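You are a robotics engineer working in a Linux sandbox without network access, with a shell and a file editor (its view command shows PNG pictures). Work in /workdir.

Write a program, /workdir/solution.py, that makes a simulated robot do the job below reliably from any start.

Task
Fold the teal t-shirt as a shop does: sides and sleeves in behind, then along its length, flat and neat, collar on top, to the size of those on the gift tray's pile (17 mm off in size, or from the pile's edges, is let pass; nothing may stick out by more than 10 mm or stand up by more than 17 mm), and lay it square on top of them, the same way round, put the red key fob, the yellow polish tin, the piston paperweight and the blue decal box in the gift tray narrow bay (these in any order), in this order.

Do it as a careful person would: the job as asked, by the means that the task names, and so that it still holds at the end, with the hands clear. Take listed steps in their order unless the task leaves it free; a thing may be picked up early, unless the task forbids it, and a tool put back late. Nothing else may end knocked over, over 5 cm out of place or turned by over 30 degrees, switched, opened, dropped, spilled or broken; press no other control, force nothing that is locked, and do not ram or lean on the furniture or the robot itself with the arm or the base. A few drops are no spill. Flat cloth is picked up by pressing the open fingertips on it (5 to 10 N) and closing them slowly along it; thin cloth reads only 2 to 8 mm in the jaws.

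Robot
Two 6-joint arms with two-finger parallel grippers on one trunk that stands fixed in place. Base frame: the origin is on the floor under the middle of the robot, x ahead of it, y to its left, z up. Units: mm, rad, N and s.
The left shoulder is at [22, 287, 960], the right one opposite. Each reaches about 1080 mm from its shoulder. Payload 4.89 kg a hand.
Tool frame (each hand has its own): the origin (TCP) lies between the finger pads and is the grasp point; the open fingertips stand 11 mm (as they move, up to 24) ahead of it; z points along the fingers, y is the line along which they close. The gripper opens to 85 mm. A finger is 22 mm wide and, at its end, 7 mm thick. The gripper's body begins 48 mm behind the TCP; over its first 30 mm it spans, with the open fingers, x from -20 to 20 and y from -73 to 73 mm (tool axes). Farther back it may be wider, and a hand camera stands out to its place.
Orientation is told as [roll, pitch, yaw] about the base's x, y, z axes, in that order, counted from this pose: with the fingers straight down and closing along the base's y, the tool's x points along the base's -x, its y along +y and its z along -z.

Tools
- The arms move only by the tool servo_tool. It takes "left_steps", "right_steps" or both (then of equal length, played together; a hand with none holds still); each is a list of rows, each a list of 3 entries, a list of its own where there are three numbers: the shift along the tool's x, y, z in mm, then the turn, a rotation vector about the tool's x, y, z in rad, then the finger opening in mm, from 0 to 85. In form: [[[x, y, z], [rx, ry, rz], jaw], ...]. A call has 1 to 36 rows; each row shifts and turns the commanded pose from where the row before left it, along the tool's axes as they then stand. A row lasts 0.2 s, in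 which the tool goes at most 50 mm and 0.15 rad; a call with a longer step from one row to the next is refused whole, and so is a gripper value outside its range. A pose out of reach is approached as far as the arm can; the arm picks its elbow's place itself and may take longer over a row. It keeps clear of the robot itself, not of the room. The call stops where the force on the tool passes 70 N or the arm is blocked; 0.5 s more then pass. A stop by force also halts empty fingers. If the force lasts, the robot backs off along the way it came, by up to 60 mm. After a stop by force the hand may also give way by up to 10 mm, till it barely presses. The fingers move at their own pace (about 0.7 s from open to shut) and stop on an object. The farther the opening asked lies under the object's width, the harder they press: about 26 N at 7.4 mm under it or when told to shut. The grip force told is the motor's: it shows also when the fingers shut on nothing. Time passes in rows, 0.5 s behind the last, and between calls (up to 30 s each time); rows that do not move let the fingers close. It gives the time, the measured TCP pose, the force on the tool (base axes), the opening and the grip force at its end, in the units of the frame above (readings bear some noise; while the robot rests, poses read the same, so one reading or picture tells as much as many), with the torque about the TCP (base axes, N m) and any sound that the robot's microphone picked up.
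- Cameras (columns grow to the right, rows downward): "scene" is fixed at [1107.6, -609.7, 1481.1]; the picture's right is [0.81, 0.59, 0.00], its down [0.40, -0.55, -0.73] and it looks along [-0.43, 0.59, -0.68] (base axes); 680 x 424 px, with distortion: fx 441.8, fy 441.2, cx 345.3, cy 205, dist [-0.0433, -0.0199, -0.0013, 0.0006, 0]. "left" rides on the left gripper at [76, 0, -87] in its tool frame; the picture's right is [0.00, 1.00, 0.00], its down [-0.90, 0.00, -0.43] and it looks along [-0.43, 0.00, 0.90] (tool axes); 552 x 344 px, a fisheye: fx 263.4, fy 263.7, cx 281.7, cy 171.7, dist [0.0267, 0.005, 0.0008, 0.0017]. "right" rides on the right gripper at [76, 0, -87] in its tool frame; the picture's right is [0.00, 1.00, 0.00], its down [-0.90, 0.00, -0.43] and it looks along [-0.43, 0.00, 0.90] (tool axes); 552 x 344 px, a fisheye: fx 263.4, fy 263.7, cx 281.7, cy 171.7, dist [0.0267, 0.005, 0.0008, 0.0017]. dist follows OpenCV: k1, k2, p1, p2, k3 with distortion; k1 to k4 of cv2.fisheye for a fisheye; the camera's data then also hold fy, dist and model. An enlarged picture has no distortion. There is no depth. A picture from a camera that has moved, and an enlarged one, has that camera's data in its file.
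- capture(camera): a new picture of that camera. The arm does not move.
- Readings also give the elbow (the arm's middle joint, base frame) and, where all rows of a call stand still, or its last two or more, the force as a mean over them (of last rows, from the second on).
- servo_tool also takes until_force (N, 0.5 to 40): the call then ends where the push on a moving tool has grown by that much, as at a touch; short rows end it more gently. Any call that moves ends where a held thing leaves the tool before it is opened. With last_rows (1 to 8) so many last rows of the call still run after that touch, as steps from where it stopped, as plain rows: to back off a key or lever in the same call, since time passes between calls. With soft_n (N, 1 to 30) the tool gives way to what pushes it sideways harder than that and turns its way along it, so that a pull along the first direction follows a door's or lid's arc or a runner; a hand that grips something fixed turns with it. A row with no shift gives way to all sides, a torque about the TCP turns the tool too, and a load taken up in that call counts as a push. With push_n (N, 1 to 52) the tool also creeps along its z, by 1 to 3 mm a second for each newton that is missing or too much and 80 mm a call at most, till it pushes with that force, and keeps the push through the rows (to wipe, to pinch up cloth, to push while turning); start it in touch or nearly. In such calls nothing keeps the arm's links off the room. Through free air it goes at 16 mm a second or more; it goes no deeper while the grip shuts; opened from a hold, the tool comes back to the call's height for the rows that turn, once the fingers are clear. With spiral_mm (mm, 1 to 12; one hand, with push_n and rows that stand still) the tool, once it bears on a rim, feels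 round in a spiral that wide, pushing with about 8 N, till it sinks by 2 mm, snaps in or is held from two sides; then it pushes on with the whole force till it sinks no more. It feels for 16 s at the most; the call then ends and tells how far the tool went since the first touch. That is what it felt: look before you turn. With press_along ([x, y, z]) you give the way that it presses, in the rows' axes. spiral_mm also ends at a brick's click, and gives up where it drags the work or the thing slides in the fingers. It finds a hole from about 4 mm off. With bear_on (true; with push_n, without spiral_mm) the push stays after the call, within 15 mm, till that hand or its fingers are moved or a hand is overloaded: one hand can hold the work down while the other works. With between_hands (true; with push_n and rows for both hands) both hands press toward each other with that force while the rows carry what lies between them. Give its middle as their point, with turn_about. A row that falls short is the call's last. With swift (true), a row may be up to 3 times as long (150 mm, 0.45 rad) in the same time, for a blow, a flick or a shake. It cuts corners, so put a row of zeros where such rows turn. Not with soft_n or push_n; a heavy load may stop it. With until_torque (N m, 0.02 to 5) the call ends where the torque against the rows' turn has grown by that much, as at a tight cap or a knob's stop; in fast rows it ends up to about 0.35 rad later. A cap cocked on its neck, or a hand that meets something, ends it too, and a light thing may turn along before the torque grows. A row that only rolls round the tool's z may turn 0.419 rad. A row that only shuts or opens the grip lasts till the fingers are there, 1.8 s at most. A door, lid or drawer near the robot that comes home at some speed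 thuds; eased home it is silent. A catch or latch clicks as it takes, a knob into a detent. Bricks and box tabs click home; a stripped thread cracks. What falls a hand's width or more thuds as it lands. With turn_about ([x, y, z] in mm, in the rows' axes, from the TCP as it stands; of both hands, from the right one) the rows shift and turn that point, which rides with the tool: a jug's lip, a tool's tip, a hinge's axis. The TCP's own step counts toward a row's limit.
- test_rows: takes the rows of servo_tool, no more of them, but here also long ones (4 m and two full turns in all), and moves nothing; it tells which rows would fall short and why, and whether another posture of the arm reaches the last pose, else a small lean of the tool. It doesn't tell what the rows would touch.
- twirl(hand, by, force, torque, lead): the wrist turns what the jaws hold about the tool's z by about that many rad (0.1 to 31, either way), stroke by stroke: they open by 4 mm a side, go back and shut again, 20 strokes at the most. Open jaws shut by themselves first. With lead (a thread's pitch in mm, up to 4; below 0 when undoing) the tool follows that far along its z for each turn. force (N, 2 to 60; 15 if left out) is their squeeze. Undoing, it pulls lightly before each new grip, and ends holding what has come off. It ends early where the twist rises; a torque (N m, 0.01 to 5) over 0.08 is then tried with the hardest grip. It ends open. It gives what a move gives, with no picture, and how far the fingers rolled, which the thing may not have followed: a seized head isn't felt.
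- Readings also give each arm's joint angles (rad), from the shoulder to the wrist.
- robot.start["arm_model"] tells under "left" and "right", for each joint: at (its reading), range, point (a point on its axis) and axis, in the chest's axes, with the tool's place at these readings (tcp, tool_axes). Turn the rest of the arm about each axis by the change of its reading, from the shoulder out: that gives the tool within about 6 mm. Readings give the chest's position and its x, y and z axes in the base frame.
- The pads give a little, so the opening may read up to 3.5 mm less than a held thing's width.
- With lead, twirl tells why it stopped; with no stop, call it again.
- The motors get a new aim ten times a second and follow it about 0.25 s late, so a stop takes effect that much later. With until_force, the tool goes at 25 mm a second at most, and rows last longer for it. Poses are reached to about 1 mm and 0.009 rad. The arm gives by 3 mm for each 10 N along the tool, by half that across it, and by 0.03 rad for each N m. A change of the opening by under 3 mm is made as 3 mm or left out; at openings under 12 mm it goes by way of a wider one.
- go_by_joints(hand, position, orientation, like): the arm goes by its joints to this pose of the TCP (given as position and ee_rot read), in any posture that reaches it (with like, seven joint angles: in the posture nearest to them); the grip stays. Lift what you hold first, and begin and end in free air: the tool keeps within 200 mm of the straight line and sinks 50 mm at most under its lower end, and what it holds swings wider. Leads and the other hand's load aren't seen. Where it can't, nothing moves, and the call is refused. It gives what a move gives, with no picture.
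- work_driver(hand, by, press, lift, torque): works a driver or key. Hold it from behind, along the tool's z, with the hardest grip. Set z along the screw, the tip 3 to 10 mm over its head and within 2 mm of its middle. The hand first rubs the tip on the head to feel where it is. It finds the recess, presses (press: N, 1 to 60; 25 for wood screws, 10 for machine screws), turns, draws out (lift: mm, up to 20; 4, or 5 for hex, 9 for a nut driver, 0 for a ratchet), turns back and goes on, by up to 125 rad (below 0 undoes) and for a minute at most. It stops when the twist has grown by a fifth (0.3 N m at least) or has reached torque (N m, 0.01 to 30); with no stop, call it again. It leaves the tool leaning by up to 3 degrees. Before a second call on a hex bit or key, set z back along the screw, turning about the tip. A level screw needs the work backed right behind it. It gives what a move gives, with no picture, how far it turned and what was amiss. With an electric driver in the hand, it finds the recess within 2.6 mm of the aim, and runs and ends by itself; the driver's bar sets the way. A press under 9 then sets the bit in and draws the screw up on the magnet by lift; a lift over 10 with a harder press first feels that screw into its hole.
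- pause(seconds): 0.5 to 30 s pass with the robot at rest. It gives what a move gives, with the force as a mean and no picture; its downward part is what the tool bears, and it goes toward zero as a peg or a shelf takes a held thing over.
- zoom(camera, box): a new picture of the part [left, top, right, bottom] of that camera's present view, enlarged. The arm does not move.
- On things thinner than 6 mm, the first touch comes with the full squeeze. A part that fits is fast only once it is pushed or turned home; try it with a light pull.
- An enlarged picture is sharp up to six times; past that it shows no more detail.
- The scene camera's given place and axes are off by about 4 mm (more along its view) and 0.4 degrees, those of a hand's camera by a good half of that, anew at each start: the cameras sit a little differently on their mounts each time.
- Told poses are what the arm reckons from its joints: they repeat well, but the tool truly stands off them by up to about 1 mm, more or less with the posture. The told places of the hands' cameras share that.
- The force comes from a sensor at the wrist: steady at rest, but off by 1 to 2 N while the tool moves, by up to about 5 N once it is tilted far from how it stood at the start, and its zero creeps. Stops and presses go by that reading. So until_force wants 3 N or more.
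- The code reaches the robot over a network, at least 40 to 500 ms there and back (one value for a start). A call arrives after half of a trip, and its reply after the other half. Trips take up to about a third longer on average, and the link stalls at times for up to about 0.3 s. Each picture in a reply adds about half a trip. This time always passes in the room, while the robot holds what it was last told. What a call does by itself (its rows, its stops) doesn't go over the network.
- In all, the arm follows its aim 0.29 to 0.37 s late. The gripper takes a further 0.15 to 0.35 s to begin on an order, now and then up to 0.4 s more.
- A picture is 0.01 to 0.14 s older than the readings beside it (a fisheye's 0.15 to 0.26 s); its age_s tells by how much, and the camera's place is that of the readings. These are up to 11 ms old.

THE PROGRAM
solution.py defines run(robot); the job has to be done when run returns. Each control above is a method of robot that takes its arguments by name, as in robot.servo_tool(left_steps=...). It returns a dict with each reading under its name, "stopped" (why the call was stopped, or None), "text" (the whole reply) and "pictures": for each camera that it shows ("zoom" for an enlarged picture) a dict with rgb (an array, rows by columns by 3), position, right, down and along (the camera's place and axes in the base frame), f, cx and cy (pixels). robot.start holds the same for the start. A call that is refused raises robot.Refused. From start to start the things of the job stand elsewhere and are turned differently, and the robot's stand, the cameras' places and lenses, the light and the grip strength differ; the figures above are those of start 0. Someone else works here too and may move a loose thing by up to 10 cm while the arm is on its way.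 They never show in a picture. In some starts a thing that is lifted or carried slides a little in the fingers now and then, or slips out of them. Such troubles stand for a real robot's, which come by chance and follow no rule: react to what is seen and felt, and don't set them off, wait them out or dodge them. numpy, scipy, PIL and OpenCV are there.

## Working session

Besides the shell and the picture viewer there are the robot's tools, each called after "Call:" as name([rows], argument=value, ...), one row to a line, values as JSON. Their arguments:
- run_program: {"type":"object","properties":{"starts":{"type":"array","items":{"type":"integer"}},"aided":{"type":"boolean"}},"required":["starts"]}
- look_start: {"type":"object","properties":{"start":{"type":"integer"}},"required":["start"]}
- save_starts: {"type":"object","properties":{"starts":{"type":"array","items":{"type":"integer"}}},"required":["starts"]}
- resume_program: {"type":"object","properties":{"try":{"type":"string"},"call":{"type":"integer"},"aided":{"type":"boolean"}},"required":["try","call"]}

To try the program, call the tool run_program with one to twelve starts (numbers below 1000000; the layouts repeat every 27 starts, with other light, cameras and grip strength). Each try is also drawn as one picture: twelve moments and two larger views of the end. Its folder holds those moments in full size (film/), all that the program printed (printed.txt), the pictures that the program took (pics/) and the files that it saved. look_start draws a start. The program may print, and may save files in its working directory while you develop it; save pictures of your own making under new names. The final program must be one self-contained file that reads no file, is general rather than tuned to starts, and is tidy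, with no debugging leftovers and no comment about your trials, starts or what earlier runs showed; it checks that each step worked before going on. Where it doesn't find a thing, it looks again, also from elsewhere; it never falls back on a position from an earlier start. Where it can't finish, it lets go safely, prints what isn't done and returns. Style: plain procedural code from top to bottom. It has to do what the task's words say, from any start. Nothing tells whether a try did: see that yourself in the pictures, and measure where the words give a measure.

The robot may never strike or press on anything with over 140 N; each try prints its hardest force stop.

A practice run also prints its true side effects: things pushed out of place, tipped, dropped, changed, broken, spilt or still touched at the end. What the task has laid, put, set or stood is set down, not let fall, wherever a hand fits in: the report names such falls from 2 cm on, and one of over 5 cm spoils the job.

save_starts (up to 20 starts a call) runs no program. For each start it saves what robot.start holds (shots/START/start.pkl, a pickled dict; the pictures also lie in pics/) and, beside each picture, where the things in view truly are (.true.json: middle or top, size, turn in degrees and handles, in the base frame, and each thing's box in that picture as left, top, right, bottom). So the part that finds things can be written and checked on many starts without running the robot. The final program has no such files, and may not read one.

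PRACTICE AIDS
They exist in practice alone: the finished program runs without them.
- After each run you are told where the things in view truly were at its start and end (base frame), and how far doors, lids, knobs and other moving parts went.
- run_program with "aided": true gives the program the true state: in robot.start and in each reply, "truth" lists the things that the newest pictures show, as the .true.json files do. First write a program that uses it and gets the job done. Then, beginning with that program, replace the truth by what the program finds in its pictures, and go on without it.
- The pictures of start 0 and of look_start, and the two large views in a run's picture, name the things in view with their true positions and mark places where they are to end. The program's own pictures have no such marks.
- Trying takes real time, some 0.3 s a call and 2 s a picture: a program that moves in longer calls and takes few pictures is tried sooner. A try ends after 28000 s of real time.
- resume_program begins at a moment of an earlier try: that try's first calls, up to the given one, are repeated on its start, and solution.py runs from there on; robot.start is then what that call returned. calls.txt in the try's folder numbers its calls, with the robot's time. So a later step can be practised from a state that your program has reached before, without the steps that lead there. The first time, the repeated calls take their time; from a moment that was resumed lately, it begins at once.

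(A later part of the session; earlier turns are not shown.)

```bash
cd /workdir/dev; ls -la; cat lib.py; cat mk.sh
```

```text
total 12148
drwxr-xr-x 2 agent agent    4096 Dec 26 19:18 .
drwxr-xr-x 8 agent agent    4096 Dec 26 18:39 ..
-rw-r--r-- 1 agent agent    1161 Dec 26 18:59 arm.py
-rw-r--r-- 1 agent agent     855 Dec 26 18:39 e1.py
-rw-r--r-- 1 agent agent    1731 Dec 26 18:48 e2.py
-rw-r--r-- 1 agent agent    2735 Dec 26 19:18 e3.py
-rw-r--r-- 1 agent agent     579 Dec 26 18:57 e4.py
-rw-r--r-- 1 agent agent    1919 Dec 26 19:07 e5.py
-rw-r--r-- 1 agent agent    1692 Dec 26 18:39 geo.py
-rw-r--r-- 1 agent agent    8767 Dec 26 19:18 lib.py
-rw-r--r-- 1 agent agent       0 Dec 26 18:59 log.txt
-rwxr-xr-x 1 agent agent     100 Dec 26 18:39 mk.sh
-rw-r--r-- 1 agent agent    2082 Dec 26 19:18 mock.py
-rw-r--r-- 1 agent agent     747 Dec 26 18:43 mont.py
-rw-r--r-- 1 agent agent 1009879 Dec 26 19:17 o.png
-rw-r--r-- 1 agent agent  660061 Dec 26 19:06 o2.png
-rw-r--r-- 1 agent agent     582 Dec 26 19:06 ov.py
-rw-r--r-- 1 agent agent     832 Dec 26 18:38 sheet.py
-rw-r--r-- 1 agent agent 3734414 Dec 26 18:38 sheet0.png
-rw-r--r-- 1 agent agent 3445329 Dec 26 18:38 sheet1.png
-rw-r--r-- 1 agent agent 3492436 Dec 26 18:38 sheet2.png
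-rw-r--r-- 1 agent agent     383 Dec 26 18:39 t1.py
-rw-r--r-- 1 agent agent    1281 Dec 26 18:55 t2.py
-rw-r--r-- 1 agent agent     963 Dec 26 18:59 t3.py
-rw-r--r-- 1 agent agent     794 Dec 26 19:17 t4.py
import numpy as np, cv2, pickle, time
from scipy.spatial.transform import Rotation as Rot
DOWN=np.diag([-1.0,1.0,-1.0])
TABLE=740.0
S={}
class Short(Exception): pass
def rot_of(rpy): return Rot.from_euler('xyz',rpy).as_matrix()@DOWN
def ori(yaw=0.0,tilt=0.0,roll=0.0):
    """yaw about z (deg), tilt: fingers lean toward the yaw direction"""
    return Rot.from_euler('ZYX',[yaw,-tilt,roll],degrees=True).as_matrix()@DOWN
def init(robot):
    S['robot']=robot; S['r']=robot.start
    for h in('left','right'):
        S[h]=[np.array(robot.start[h+'_position'],float),rot_of(robot.start[h+'_ee_rot']),min(85.0,round(robot.start[h+'_finger_gap']))]
        if robot.start[h+'_finger_force']>5: S[h][2]=0
def sync(h):
    r=S['r']; S[h][0]=np.array(r[h+'_position'],float); S[h][1]=rot_of(r[h+'_ee_rot'])
def show(tag,hs=('left',)):
    r=S['r']
    for h in hs:
        log(tag,h,'t',r['t'],'p',r[h+'_position'],'cmd',np.round(S[h][0],1).tolist(),'F',r[h+'_contact_force'],'gap',r[h+'_finger_gap'],r[h+'_finger_force'],'stop',r['stopped'])
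def rows_of(h,poses):
    p,R,j=S[h]; rows=[]
    for q,Q,k in poses:
        rows.append([(R.T@(q-p)).tolist(),Rot.from_matrix(R.T@Q).as_rotvec().tolist(),float(k)]); p,R=q,Q
    return rows
def seg(a,p=None,R=None,jaw=None,step=40,n=None):
    p0,R0,j0=a
    p=p0 if p is None else np.array(p,float); R=R0 if R is None else R; jaw=j0 if jaw is None else jaw
    rv=Rot.from_matrix(R0.T@R).as_rotvec()
    if n is None: n=max(1,int(np.ceil(np.linalg.norm(p-p0)/step)),int(np.ceil(np.linalg.norm(rv)/0.14)))
    return [[p0+(p-p0)*i/n,R0@Rot.from_rotvec(rv*i/n).as_matrix(),j0+(jaw-j0)*i/n] for i in range(1,n+1)]
def play(paths,**kw):
    n=max(len(v) for v in paths.values())
    paths={h:list(v)+[v[-1]]*(n-len(v)) for h,v in paths.items()}
    for i in range(0,n,36):
        args={h+'_steps':rows_of(h,v[i:i+36]) for h,v in paths.items()}
        S['r']=r=S['robot'].servo_tool(**args,**kw)
        for h,v in paths.items(): S[h]=list(v[i:i+36][-1])
        off={h:round(float(np.linalg.norm(np.array(r[h+'_position'])-S[h][0])),1) for h in paths}
        if not r['stopped'] and max(off.values())>5 and not kw.get('push_n'):
            log('SHORT',off,r['text'].split('chest axes')[-1][60:])
            for h in paths: sync(h)
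            if S.get('strict',True): raise Short()
        if r['stopped']:
            log('STOP',r['stopped'][:90])
            for h in paths: sync(h)
            break
    return S['r']
def go(h,p=None,R=None,jaw=None,step=40,n=None,**kw):
    return play({h:seg(S[h],p,R,jaw,step,n)},**kw)
def via(h,pts,step=30,**kw):
    path=[]; a=S[h]
    for w in pts:
        if not isinstance(w,dict): w=dict(p=w)
        w=dict(dict(step=step),**w)
        path+=seg(a,**w); a=path[-1]
    return play({h:path},**kw)
def snap(cam='scene'):
    return S['robot'].capture(camera=cam)['pictures'][cam]
def project(pic,P):
    P=np.asarray(P,float); d=P-np.asarray(pic['position'])
    x,y,z=d@np.asarray(pic['right']),d@np.asarray(pic['down']),d@np.asarray(pic['along'])
    zz=np.maximum(z,1e-6); a,b=x/zz,y/zz
    k=pic.get('dist')
    if k is not None and pic.get('model')=='fisheye':
        r=np.hypot(x,y)+1e-9; th=np.arctan2(r,z); t2=th*th
        td=th*(1+t2*(k[0]+t2*(k[1]+t2*(k[2]+t2*k[3]))))
        a,b=x/r*td,y/r*td
    elif k is not None:
        r2=np.minimum(a*a+b*b,1.6); s=1+r2*(k[0]+r2*(k[1]+r2*k[4]))
        a,b=a*s+2*k[2]*a*b+k[3]*(r2+2*a*a),b*s+k[2]*(r2+2*b*b)+2*k[3]*a*b
    return np.stack([pic['f']*a+pic['cx'],pic.get('fy',pic['f'])*b+pic['cy']],-1)
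def zoom_at(P,half=110):
    if 'scene' not in S: S['scene']=S['robot'].start.get('pictures',{}).get('scene') or snap()
    u,v=project(S['scene'],P)
    hv=half*424/680
    u=np.clip(u,half,680-half); v=np.clip(v,hv,424-hv)
    return S['robot'].zoom(camera='scene',box=[int(u-half),int(v-hv),int(u+half),int(v+hv)])['pictures']['zoom']
def tip(g): return 24.2-57+np.sqrt(57**2-(g/2-5)**2)+0.9*g/85
def truth(name,r=None):
    r=r or S['robot'].start
    t=r['truth']; t=t['things'] if isinstance(t,dict) else t
    for k in t:
        if k['name']==name: return k
def shirt_frame(r=None):
    c=np.array(truth('teal t-shirt',r)['own_corners'])[:,:2]
    o=(c[0]+c[1])/2; u=(c[2]+c[3])/2-o; u/=np.linalg.norm(u)
    return o,u,np.array([-u[1],u[0]])
def deg(u): return np.degrees(np.arctan2(u[1],u[0]))
def at(xy,R,g,z):
    """TCP such that the fingertips' lowest edge is at xy,z"""
    zt=R[:,2]; xt=R[:,0]
    p=np.array([xy[0],xy[1],z])-zt*tip(g)
    p[2]+=9*abs(xt[2])
    return p
def touch(h,xy,R,g,z=TABLE+2,f=4,hover=60):
    via(h,[dict(p=at(xy,R,g,z+hover),R=R,jaw=g),dict(p=at(xy,R,g,z+7),step=25)],step=48)
    go(h,at(xy,R,g,z-8),step=4,until_force=f); show('touch',[h]); log('   expected',at(xy,R,g,z).round(1))
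def which():
    p=S['robot'].start['left_position']
    return min(STARTS,key=lambda k:np.linalg.norm(np.array(STARTS[k])-p))
def slack(h,p,R):
    sg=1 if h=='left' else -1
    z=R[:,2]; w=np.asarray(p,float)-242*z-np.array([60,420*sg,960])
    a=np.arctan2(w[1],w[0])+sg*np.arcsin(134/np.hypot(w[0],w[1]))
    f=np.array([np.cos(a),np.sin(a),0]); n=np.array([-f[1],f[0],0])
    k=np.cross(z,n); k/=np.linalg.norm(k)
    d=np.array([w@f-100*(k@f),w[2]-100*k[2]])
    return 817-np.linalg.norm(d)
def links(h,p,R):
    sg=1 if h=='left' else -1
    p=np.asarray(p,float); z=R[:,2]; B=np.array([60,420*sg,960.]); W=p-242*z; w=W-B
    a=np.arctan2(w[1],w[0])+sg*np.arcsin(134/np.hypot(w[0],w[1]))
    f=np.array([np.cos(a),np.sin(a),0]); n=np.array([-f[1],f[0],0]); up=np.array([0,0,1.])
    k=np.cross(z,n); k/=np.linalg.norm(k); m=-sg*n
    d=np.array([w@f-100*(k@f),w[2]-100*k[2]]); L=min(np.linalg.norm(d),816.9)
    t=np.arctan2(d[1],d[0])+np.arccos((425**2+L*L-392**2)/(2*425*L))
    E=B+425*(np.cos(t)*f+np.sin(t)*up); W1=B+d[0]*f+d[1]*up
    x=R[:,0]
    return [(B+138*m,E+138*m,50),(E+27*m,E+147*m,55),(E+7*m,W1+7*m,38),(W1-13*m,W1+127*m,40),(W-110*k,W+10*k,40),
            (W-20*z,p-95*z,42),(p-95*z,p+15*z,22),(p-120*z,p+80*x-90*z,24),(p-110*z,p-50*x-105*z,28)]
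def segdist(a,b,c,d):
    t=np.linspace(0,1,24)[:,None]; P=a+t*(b-a); e=d-c
    s=np.clip((P-c)@e/(e@e),0,1)[:,None]
    return np.linalg.norm(P-c-s*e,axis=1).min()
def clearance(l,r,which=False):
    A=links('left',*l[:2]); Bq=links('right',*r[:2])
    v=min((segdist(a,b,c,d)-r1-r2,i,j) for i,(a,b,r1) in enumerate(A) for j,(c,d,r2) in enumerate(Bq))
    return v if which else v[0]
LOG=open('log.txt','w')
def log(*a): print(*a,file=LOG,flush=True)
def both(pts,step=30,**kw):
    """pts: list of dict(left=(p,R,jaw),right=(p,R,jaw),n=..)"""
    paths={'left':[],'right':[]}; a={h:S[h] for h in paths}
    for w in pts:
        n=w.get('n') or max(len(seg(a[h],*w.get(h,()),step=w.get('step',step))) for h in paths)
        for h in paths:
            paths[h]+=seg(a[h],*w.get(h,()),n=n); a[h]=paths[h][-1]
    log('slack',{h:round(min(slack(h,q[0],q[1]) for q in paths[h])) for h in paths},'clear',round(min(clearance(l,r) for l,r in zip(paths['left'],paths['right']))))
    return play(paths,**kw)
def tool(tipp,R,g=0):
    p=np.array(tipp,float)-R[:,2]*tip(g); p[2]+=9*abs(R[2,0]); return p
def test(seq):
    args={h+'_steps':rows_of(h,[[np.array(w[h][0],float),w[h][1],S[h][2]] for w in seq]) for h in seq[0]}
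    return S['robot'].test_rows(**args)
def unit(a): return np.array([np.cos(np.radians(a)),np.sin(np.radians(a))])
def now_truth():
    for c in ('scene','left'):
        r=S['robot'].capture(camera=c)
        if truth('teal t-shirt',r): log({k:v for k,v in truth('teal t-shirt',r).items() if k in('centre','top_z','own_corners','neck')}); return r
def run(robot):
    init(robot)
    try: main(robot)
    except Short: log('aborted'); snap()
STARTS= {3: [553.4, 89.6, 986.5], 108: [539.4, 152.5, 1003.7], 54: [547.8, 244.8, 982.2], 162: [577.1, 205.9, 1029.3], 23: [573.5, 178.0, 1037.6], 243: [544.3, 134.3, 1060.8], 8: [679.8, 270.9, 1062.4], 5: [533.7, 171.3, 1060.2], 17: [625.3, 185.0, 993.1], 26: [541.9, 142.1, 1075.2], 27: [630.0, 178.7, 1023.5], 21: [542.1, 145.3, 1035.3], 189: [593.6, 178.3, 1023.2], 9: [618.4, 193.1, 1074.7], 2: [551.0, 101.5, 1077.8], 81: [584.4, 242.3, 984.1], 11: [610.1, 256.4, 990.3], 25: [539.3, 154.4, 1048.4], 13: [558.9, 50.7, 1068.9], 6: [701.1, 329.8, 982.2], 14: [528.8, 183.2, 1060.1], 19: [554.4, 83.1, 1038.6], 270: [602.2, 245.1, 1065.6], 24: [582.0, 146.3, 1056.3], 7: [543.5, 138.0, 1061.5], 0: [541.6, 144.7, 1069.1], 297: [528.3, 188.9, 1065.9], 22: [560.9, 218.8, 1026.3], 20: [579.1, 125.2, 1059.6], 10: [547.6, 118.0, 1062.2], 18: [602.3, 94.5, 1068.3], 15: [616.5, 160.2, 1009.8], 216: [539.9, 151.3, 988.2], 12: [548.4, 112.1, 1005.1], 16: [671.0, 172.9, 1003.0], 4: [544.9, 130.2, 1018.5], 135: [686.4, 241.0, 996.1], 1: [548.4, 116.6, 1006.7]}
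#!/bin/bash
cd /workdir/dev; cat lib.py "$@" > ../solution.py; python3 -m py_compile ../solution.py
```

```bash
cd /workdir/dev; cat e3.py; echo ------; cat e5.py; echo ------; cat mock.py; echo -----; cat geo.py; cat mont.py; cat ov.py
```

```text
HS=('left','right'); SG={'left':1,'right':-1}
VAR=[0,27,54,81,108,135,162,189,216,243,270,297]
def pinch(P,R,g,z0=2,hover=70):
    both([{h:(tool([*P[h],TABLE+hover],R[h],g),R[h],g) for h in HS},dict({h:(tool([*P[h],TABLE+z0+6],R[h],g),) for h in HS},step=25)],step=48)
    for h in HS:
        go(h,tool([*P[h],TABLE-6],R[h],g),step=4,until_force=4); show('touch',[h])
    both([dict({h:(S[h][0]-[0,0,0.7],) for h in HS},n=1),dict({h:(None,None,0) for h in HS},n=1)]); show('shut',HS)
def main(robot):
    k=VAR.index(which()); o,u,v=shirt_frame(); a=deg(u)
    #        g   H  lead  c  end roll iron US
    g,H,lead,c,end,roll,iron,US=[
        (40,190,20,0,205,0,0,405),
        (40,190,20,0,220,0,0,405),
        (40,190,20,0,205,25,0,405),
        (40,190,20,0,205,0,1,405),
        (34,195,20,0,210,25,1,405),
        (48,188,20,0,205,25,0,405),
        (40,190,50,0,205,25,1,412),
        (40,190,20,-15,205,25,1,398),
        ][k]
    h='left'
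    touch(h,o+u*70-v*70,ori(a,0),85)
    go(h,S[h][0]+[-5,-100,0],ori(a+17),step=14)
    via(h,[S[h][0]+[0,0,40],dict(p=[800,350,1000],R=ori(15,20),step=48)])
    o,u,v=shirt_frame(now_truth())
    if S.get('mock'): o=np.array([659,302.]);u=unit(11);v=unit(101)
    a=deg(u); log('a',a)
    EDGE=641; V1=-95; UH=22
    T={'left':40,'right':42}; U={'left':US,'right':UH}
    pinch({h:o+u*U[h]+v*V1 for h in HS},{h:ori(a,T[h]) for h in HS},g)
    C=[870,330,800]
    D=US-UH+2; b=25.0; e=unit(b); n=unit(b+90); A=np.array([EDGE+8,355])
    def pose(s,z,dx=0,r=0,**kw):
        q=A+n*s+e*dx; R={h:Rot.from_rotvec(np.array([*e,0])*np.radians(r)).as_matrix()@ori(b,T[h]) for h in HS}
        return dict({h:(tool([*(q+e*(D if h=='left' else 0)),TABLE+z],R[h]),R[h]) for h in HS},**kw)
    s0=-160-lead
    both([dict({h:(S[h][0]+[-5,10,50],) for h in HS},step=17),pose(-110,220,dx=-60),pose(-140,360,dx=-70),pose(s0,360,dx=-70,n=4),pose(s0,360,dx=-70,n=2)]); show('hang',HS)
    zoom_at([870,250,900],190)
    both([pose(s0+5,340,dx=-50,n=2),pose(-80,H+80-lead*.4,dx=-10,step=18),pose(0,H,step=18)]); show('apex',HS)
    zoom_at([870,330,830],150)
    both([pose(-20,H-18,n=2),pose(-(H+c-54),54,r=roll*.7,step=15),pose(-(H+c-15),15,r=roll,step=15),pose(-end,10,r=roll,step=10)]); show('down',HS)
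    zoom_at(C,150)
    N=np.array([*n,0])
    w=[dict({h:(S[h][0]-N*13+[0,0,13*np.sin(np.radians(roll))],None,30) for h in HS},n=1)]
    if iron: w+=[dict({h:(S[h][0]-N*45+[0,0,8*np.sin(np.radians(roll))+2],) for h in HS},n=4),dict({h:(S[h][0]-N*50+[0,0,60],) for h in HS},n=2)]
    else: w+=[dict({h:(S[h][0]-N*20+[0,0,60],) for h in HS},n=3)]
    both(w+[dict(left=([760,300,1050],ori(10,10),85),right=([560,-100,1000],ori(0,10),85),step=48)])
    zoom_at(C,130); snap('left'); now_truth()
------
def main(robot):
    HS=('left','right'); now_truth()
    o=np.array([683,234.]); b=25; u=unit(b); v=unit(b+90); h='left'
    touch(h,o+u*160,ori(b,0),85,z=748)
    go(h,S[h][0]-np.array([*u,0])*160,step=16); go(h,S[h][0]+[0,0,70])
    o=o-u*160; C=[760,270,760]
    now_truth(); zoom_at(C,130)
    g=50; UM=222; VG=55; SG={'left':1,'right':-1}; V=25
    def RR(h,b,pitch): return Rot.from_euler('ZY',[b,-pitch],degrees=True).as_matrix()@ori(-90*SG[h],V)
    P={h:o+u*UM+v*VG*SG[h] for h in HS}; R={h:RR(h,b,0) for h in HS}
    both([{h:(tool([*(P[h]+v*SG[h]*20),TABLE+90],R[h],g),R[h],g) for h in HS},dict({h:(tool([*P[h],TABLE+14],R[h],g),) for h in HS},step=25)],step=48)
    for h in HS:
        go(h,tool([*P[h],TABLE-6],R[h],g),step=4,until_force=4); show('touch',[h])
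    both([dict({h:(S[h][0]-[0,0,0.7],) for h in HS},n=1),dict({h:(None,None,0) for h in HS},n=1)]); show('shut',HS)
    zoom_at(C,110)
    def pose(c,z,b,pitch,**kw):
        return dict({h:(np.array([*(np.array(c)+unit(b+90)*VG*SG[h]),TABLE+z])-RR(h,b,pitch)[:,2]*24,RR(h,b,pitch)) for h in HS},**kw)
    M=o+u*UM
    both([pose(M,100,b,0,step=20),pose(M,270,b,0,step=25)]); show('up',HS)
    zoom_at([*M,880],150)
    pc=np.array([940,-56.]); pb=-6; pu=unit(pb)
    both([pose([780,100],280,10,25),pose(pc+pu*40,270,pb,55)],step=35)
    zoom_at([*pc,880],150)
    both([pose(pc+pu*55,250,pb,55,n=3),pose(pc-pu*50,130,pb,55,step=15)])
    zoom_at([*pc,820],130)
    both([pose(pc-pu*165,45,pb,55,step=15)])
    zoom_at([*pc,780],130)
    both([pose(pc-pu*100,38,pb,55,step=10)]); show('push',HS)
    zoom_at([*pc,780],130)
    U=np.array([*pu,0]); top=np.array([*(-pu*np.cos(np.radians(55))*-1),np.sin(np.radians(55))])
    both([dict({h:(S[h][0]+top*10,None,24) for h in HS},n=1),dict({h:(S[h][0]+top*10-U*40+[0,0,25],) for h in HS},n=4),dict({h:(S[h][0]-U*80+[0,SG[h]*80,150],) for h in HS},step=48)])
    zoom_at([*pc,780],90); now_truth()
------
import sys,pickle,json,numpy as np,os
from scipy.spatial.transform import Rotation as Rot
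os.chdir('/tmp')
G={}; exec(open('/workdir/solution.py').read(),G)
D=G['DOWN']
class Mock:
    def __init__(s,i):
        s.start=pickle.load(open(f'/workdir/shots/{i}/start.pkl','rb'))
        s.things=list({k['name']:k for c in('scene','left','right') for k in json.load(open(f'/workdir/shots/{i}/pics/000_{c}.true.json'))['things']}.values())
        s.start['truth']=s.things; s.t=0; s.n=0; s.worst=[]
        s.st={h:[np.array(s.start[h+'_position']),G['rot_of'](s.start[h+'_ee_rot']),85] for h in('left','right')}
    def rep(s,stop=None):
        r=dict(t=s.t,stopped=stop,text='',truth=s.things,pictures=dict(s.start['pictures'],zoom=s.start['pictures']['scene']))
        for h,(p,R,j) in s.st.items():
            r[h+'_position']=p.round(1).tolist(); r[h+'_ee_rot']=Rot.from_matrix(R@D.T).as_euler('xyz').tolist()
            r[h+'_contact_force']=[0,0,0]; r[h+'_finger_gap']=max(j,4); r[h+'_finger_force']=0
        return r
    def capture(s,**k): return s.rep()
    zoom=pause=capture
    def servo_tool(s,left_steps=None,right_steps=None,until_force=None,**k):
        st={'left':left_steps,'right':right_steps}; s.n+=1; m=[999,999,999]; stop=None
        for i in range(len(left_steps or right_steps)):
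            for h in st:
                if st[h]:
                    d,w,j=st[h][i]; assert np.linalg.norm(d)<=50.01 and np.linalg.norm(w)<=.1501 and 0<=j<=85,(d,w,j)
                    p,R,_=s.st[h]; s.st[h]=[p+R@d,R@Rot.from_rotvec(w).as_matrix(),j]
                    if until_force and (p+R@d+R[:,2]*G['tip'](j))[2]<747: stop='touch'
            s.t+=.2
            m=np.minimum(m,[G['slack'](h,*s.st[h][:2]) for h in st]+[G['clearance'](s.st['left'],s.st['right'])])
            if stop: break
        s.t+=.7; s.worst.append((s.n,*np.round(m).astype(int).tolist()))
        return s.rep(stop)
for i in sys.argv[1:]:
    G['S'].clear(); G['S']['mock']=True; m=Mock(int(i)); G['run'](m)
    print(i,'t',round(m.t),[w for w in m.worst if min(w[1:3])<18 or w[3]<32])
-----
import numpy as np, cv2, pickle, json
from PIL import Image
from scipy.spatial.transform import Rotation as Rot
def project(pic,P):
    P=np.asarray(P,float); d=P-np.asarray(pic['position'])
    x,y,z=d@np.asarray(pic['right']),d@np.asarray(pic['down']),d@np.asarray(pic['along'])
    zz=np.maximum(z,1e-6); a,b=x/zz,y/zz
    k=pic.get('dist')
    if k is not None and pic.get('model')=='fisheye':
        r=np.hypot(x,y)+1e-9; th=np.arctan2(r,z); t2=th*th
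        td=th*(1+t2*(k[0]+t2*(k[1]+t2*(k[2]+t2*k[3]))))
        a,b=x/r*td,y/r*td
    elif k is not None:
        r2=np.minimum(a*a+b*b,1.6); s=1+r2*(k[0]+r2*(k[1]+r2*k[4]))
        a,b=a*s+2*k[2]*a*b+k[3]*(r2+2*a*a),b*s+k[2]*(r2+2*b*b)+2*k[3]*a*b
    return np.stack([pic['f']*a+pic['cx'],pic.get('fy',pic['f'])*b+pic['cy']],-1)
def ortho(pic,z,x0,x1,y0,y1,res=1.0):
    xs=np.arange(x1,x0,-res); ys=np.arange(y1,y0,-res)
    X,Y=np.meshgrid(xs,ys,indexing='ij')
    uv=project(pic,np.stack([X,Y,np.full_like(X,z)],-1)).astype(np.float32)
    return cv2.remap(pic['rgb'],uv[...,0],uv[...,1],cv2.INTER_LINEAR)
def grid(im,x0,x1,y0,y1,res=1.0,step=100):
    im=im.copy()
    for x in range(int(np.ceil(x0/step)*step),int(x1),step):
        r=min(int((x1-x)/res),im.shape[0]-1); im[r,::3]=(255,0,255); cv2.putText(im,str(x),(0,r),0,.35,(255,0,0),1)
    for y in range(int(np.ceil(y0/step)*step),int(y1),step):
        c=min(int((y1-y)/res),im.shape[1]-1); im[::3,c]=(255,0,255); cv2.putText(im,str(y),(c,10),0,.35,(255,0,0),1)
    return im
def load(path):
    p=json.load(open(path[:-4]+'.json')); p['rgb']=np.array(Image.open(path).convert('RGB')); return p
def start(i): return pickle.load(open(f'/workdir/shots/{i}/start.pkl','rb'))
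import sys,glob,numpy as np,cv2,os
# usage: mont.py rundir cols width pattern...
d=sys.argv[1]; cols=int(sys.argv[2]); w=int(sys.argv[3]); fs=[]
for p in sys.argv[4:]: fs+=sorted(glob.glob(os.path.join(d,p)))
h=int(w*424/680); ims=[]
for f in fs:
    im=cv2.imread(f); s=min(w/im.shape[1],h/im.shape[0]); im=cv2.resize(im,None,fx=s,fy=s,interpolation=cv2.INTER_AREA if s<1 else cv2.INTER_CUBIC)
    o=np.zeros((h,w,3),np.uint8); o[:min(h,im.shape[0]),:min(w,im.shape[1])]=im[:h,:w]
    cv2.putText(o,os.path.basename(f)[:-4],(4,14),0,.45,(0,255,255),1); ims.append(o)
while len(ims)%cols: ims.append(np.zeros((h,w,3),np.uint8))
cv2.imwrite('/workdir/dev/o.png',np.vstack([np.hstack(ims[i:i+cols]) for i in range(0,len(ims),cols)]))
print(len(fs))
import sys; from geo import *
import glob
# ov.py x0 x1 y0 y1 z res files...
b=[float(a) for a in sys.argv[1:5]]; z=float(sys.argv[5]); res=float(sys.argv[6]); fs=[f for p in sys.argv[8:] for f in sorted(glob.glob(p))]; cols=int(sys.argv[7])
ims=[]
for f in fs:
    im=grid(ortho(load(f),z,*b,res),*b,res); cv2.putText(im,f.split('/')[-3][4:]+' '+f.split('/')[-1][:-4],(30,im.shape[0]-6),0,.45,(255,255,0),1); ims.append(im)
while len(ims)%cols: ims.append(0*ims[0])
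Image.fromarray(np.vstack([np.hstack(ims[i:i+cols]) for i in range(0,len(ims),cols)])).save('/workdir/dev/o2.png')
```

View /workdir/start0/pics/000_scene.png

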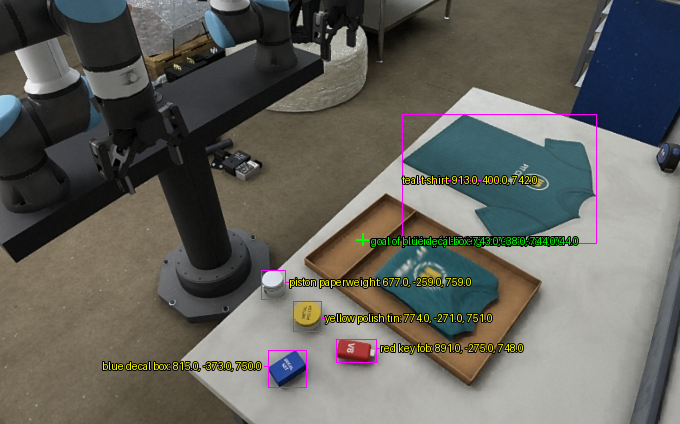

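```bash
cd /workdir/dev; ls ../runs; ls ../runs/009_start27 ../runs/009_start27/pics; python3 mont.py ../runs/009_start27/pics 3 600 '*zoom.png' '0[1-9]*left.png'; cat ../runs/009_start27/log.txt | cut -c1-250; cat ../shots/0/pics/000_scene.true.json | head -c 3000
```

```text
002_start1
004_start0
005_start0
005_start2
005_start3
005_start4
007_start0
007_start27
007_start54
007_start81
008_start0
009_start0
009_start27
009_start54
009_start81
010_start27
../runs/009_start27:
calls.txt
film
film.png
log.txt
pics
printed.txt
solution.py

../runs/009_start27/pics:
000_left.json
000_left.png
000_right.json
000_right.png
000_scene.json
000_scene.png
006_scene.json
006_scene.png
013_zoom.json
013_zoom.png
016_zoom.json
016_zoom.png
018_zoom.json
018_zoom.png
021_zoom.json
021_zoom.png
023_zoom.json
023_zoom.png
027_zoom.json
027_zoom.png
028_left.json
028_left.png
7
STOP stopped in row 4 (left hand): the force on the tool changed by as much as was asked; the c
touch left t 4.3 p [745.4, 347.2, 753.6] cmd [745.4, 347.2, 753.6] F [0.7, -0.4, 2.0] gap 85.2 0.1 stop stopped in row 4 (left hand): the force on the tool changed by as much as was asked; the commanded pose now lies on the row's line, as far along a
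   expected [745.5 346.7 753. ]
{'name': 'teal t-shirt', 'centre': [886.0, 346.0, 742.0], 'corners': [[689.0, 140.0, 742.0], [1041.0, 120.0, 741.0], [954.0, 614.0, 743.0], [629.0, 467.0, 737.0]], 'top_z': 748.0, 'own_corners': [[629.0, 467.0, 737.0], [689.0, 140.0, 742.0], [1041.0,
a 10.624765039765336
slack {'left': 53, 'right': 141} clear 33
STOP stopped in row 4 (left hand): the force on the tool changed by as much as was asked; the c
touch left t 15.7 p [1041.0, 276.7, 767.0] cmd [1041.0, 276.7, 767.0] F [-1.6, -0.9, 0.6] gap 40.1 0.3 stop stopped in row 4 (left hand): the force on the tool changed by as much as was asked; the commanded pose now lies on the row's line, as far alo
STOP stopped in row 4 (right hand): the force on the tool changed by as much as was asked; the 
touch right t 17.3 p [689.7, 211.9, 766.5] cmd [689.7, 211.9, 766.5] F [-0.6, 1.0, 1.0] gap 40.3 0.3 stop stopped in row 4 (right hand): the force on the tool changed by as much as was asked; the commanded pose now lies on the row's line, as far alon
slack {'left': 53, 'right': 139} clear 46
shut left t 23.3 p [1040.8, 276.1, 768.1] cmd [1041.0, 276.7, 766.3] F [-2.6, -0.5, 3.9] gap 4.3 26.8 stop None
shut right t 23.3 p [689.8, 212.2, 767.2] cmd [689.7, 211.9, 765.8] F [-0.2, 2.0, 3.2] gap 4.1 9.7 stop None
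slack {'left': 13, 'right': 123} clear 34
hang left t 29.4 p [1020.7, 332.7, 1124.0] cmd [1020.8, 332.5, 1124.4] F [-2.4, -2.5, -0.8] gap 4.3 26.6 stop None
hang right t 29.4 p [695.2, 181.1, 1122.9] cmd [696.1, 181.0, 1123.8] F [-0.5, 0.9, 0.2] gap 4.1 9.2 stop None
slack {'left': 6, 'right': 83} clear 46
apex left t 33.9 p [971.7, 486.2, 945.0] cmd [971.3, 485.9, 944.4] F [-2.1, -2.7, -0.8] gap 4.3 26.9 stop None
apex right t 33.9 p [646.5, 334.8, 942.8] cmd [646.6, 334.5, 943.8] F [-0.9, 0.7, 0.0] gap 4.1 9.5 stop None
slack {'left': 88, 'right': 89} clear 50
half left t 37.0 p [1011.4, 400.5, 864.3] cmd [1011.0, 400.7, 864.4] F [-1.9, -1.4, 0.0] gap 4.3 26.8 stop None
half right t 37.0 p [686.2, 249.8, 863.0] cmd [686.3, 249.3, 863.8] F [-1.3, 1.5, 0.1] gap 4.1 8.9 stop None
slack {'left': 42, 'right': 140} clear 88
down left t 40.0 p [1046.7, 325.7, 772.7] cmd [1046.1, 325.5, 772.4] F [-2.4, -1.4, 0.8] gap 4.3 26.7 stop None
down right t 40.0 p [721.1, 174.9, 771.3] cmd [721.4, 174.1, 771.8] F [0.3, 1.3, 0.7] gap 4.1 8.6 stop None
slack {'left': 29, 'right': 167} clear 100
slack {'left': 55, 'right': 205} clear 120
{"time_s": 0.0, "things": [{"name": "teal t-shirt", "centre": [913.0, 400.0, 742.0], "corners": [[1002.0, 138.0, 743.0], [1052.0, 640.0, 743.0], [700.0, 589.0, 742.0], [666.0, 258.0, 742.0]], "top_z": 749.0, "own_corners": [[700.0, 589.0, 742.0], [666.0, 258.0, 742.0], [1002.0, 138.0, 743.0], [1052.0, 640.0, 743.0]], "lies_open": 1.0, "neck": [1115.0, 380.0, 742.0], "box": [402, 114, 596, 243]}, {"name": "red key fob", "centre": [891.0, -275.0, 748.0], "size": [34.0, 68.0, 17.0], "yaw": -64.0, "tilt": 0, "foot_top_z": [740.0, 757.0], "box": [336, 339, 376, 362]}, {"name": "gift tray narrow bay", "top": [743.0, -38.0, 744.0], "size": [272.0, 86.0], "yaw":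 -96.0}, {"name": "yellow polish tin", "centre": [774.0, -271.0, 751.0], "size": [53.0, 53.0, 22.0], "yaw": 122.0, "tilt": 0, "foot_top_z": [740.0, 762.0], "box": [293, 301, 321, 331]}, {"name": "piston paperweight", "centre": [677.0, -259.0, 759.0], "size": [42.0, 42.0, 39.0], "yaw": 171.0, "tilt": 0, "foot_top_z": [740.0, 779.0], "box": [261, 270, 285, 299]}, {"name": "blue decal box", "centre": [815.0, -373.0, 750.0], "size": [34.0, 56.0, 20.0], "yaw": -17.0, "tilt": 0, "foot_top_z": [740.0, 760.0], "box": [268, 350, 306, 387]}]}
```

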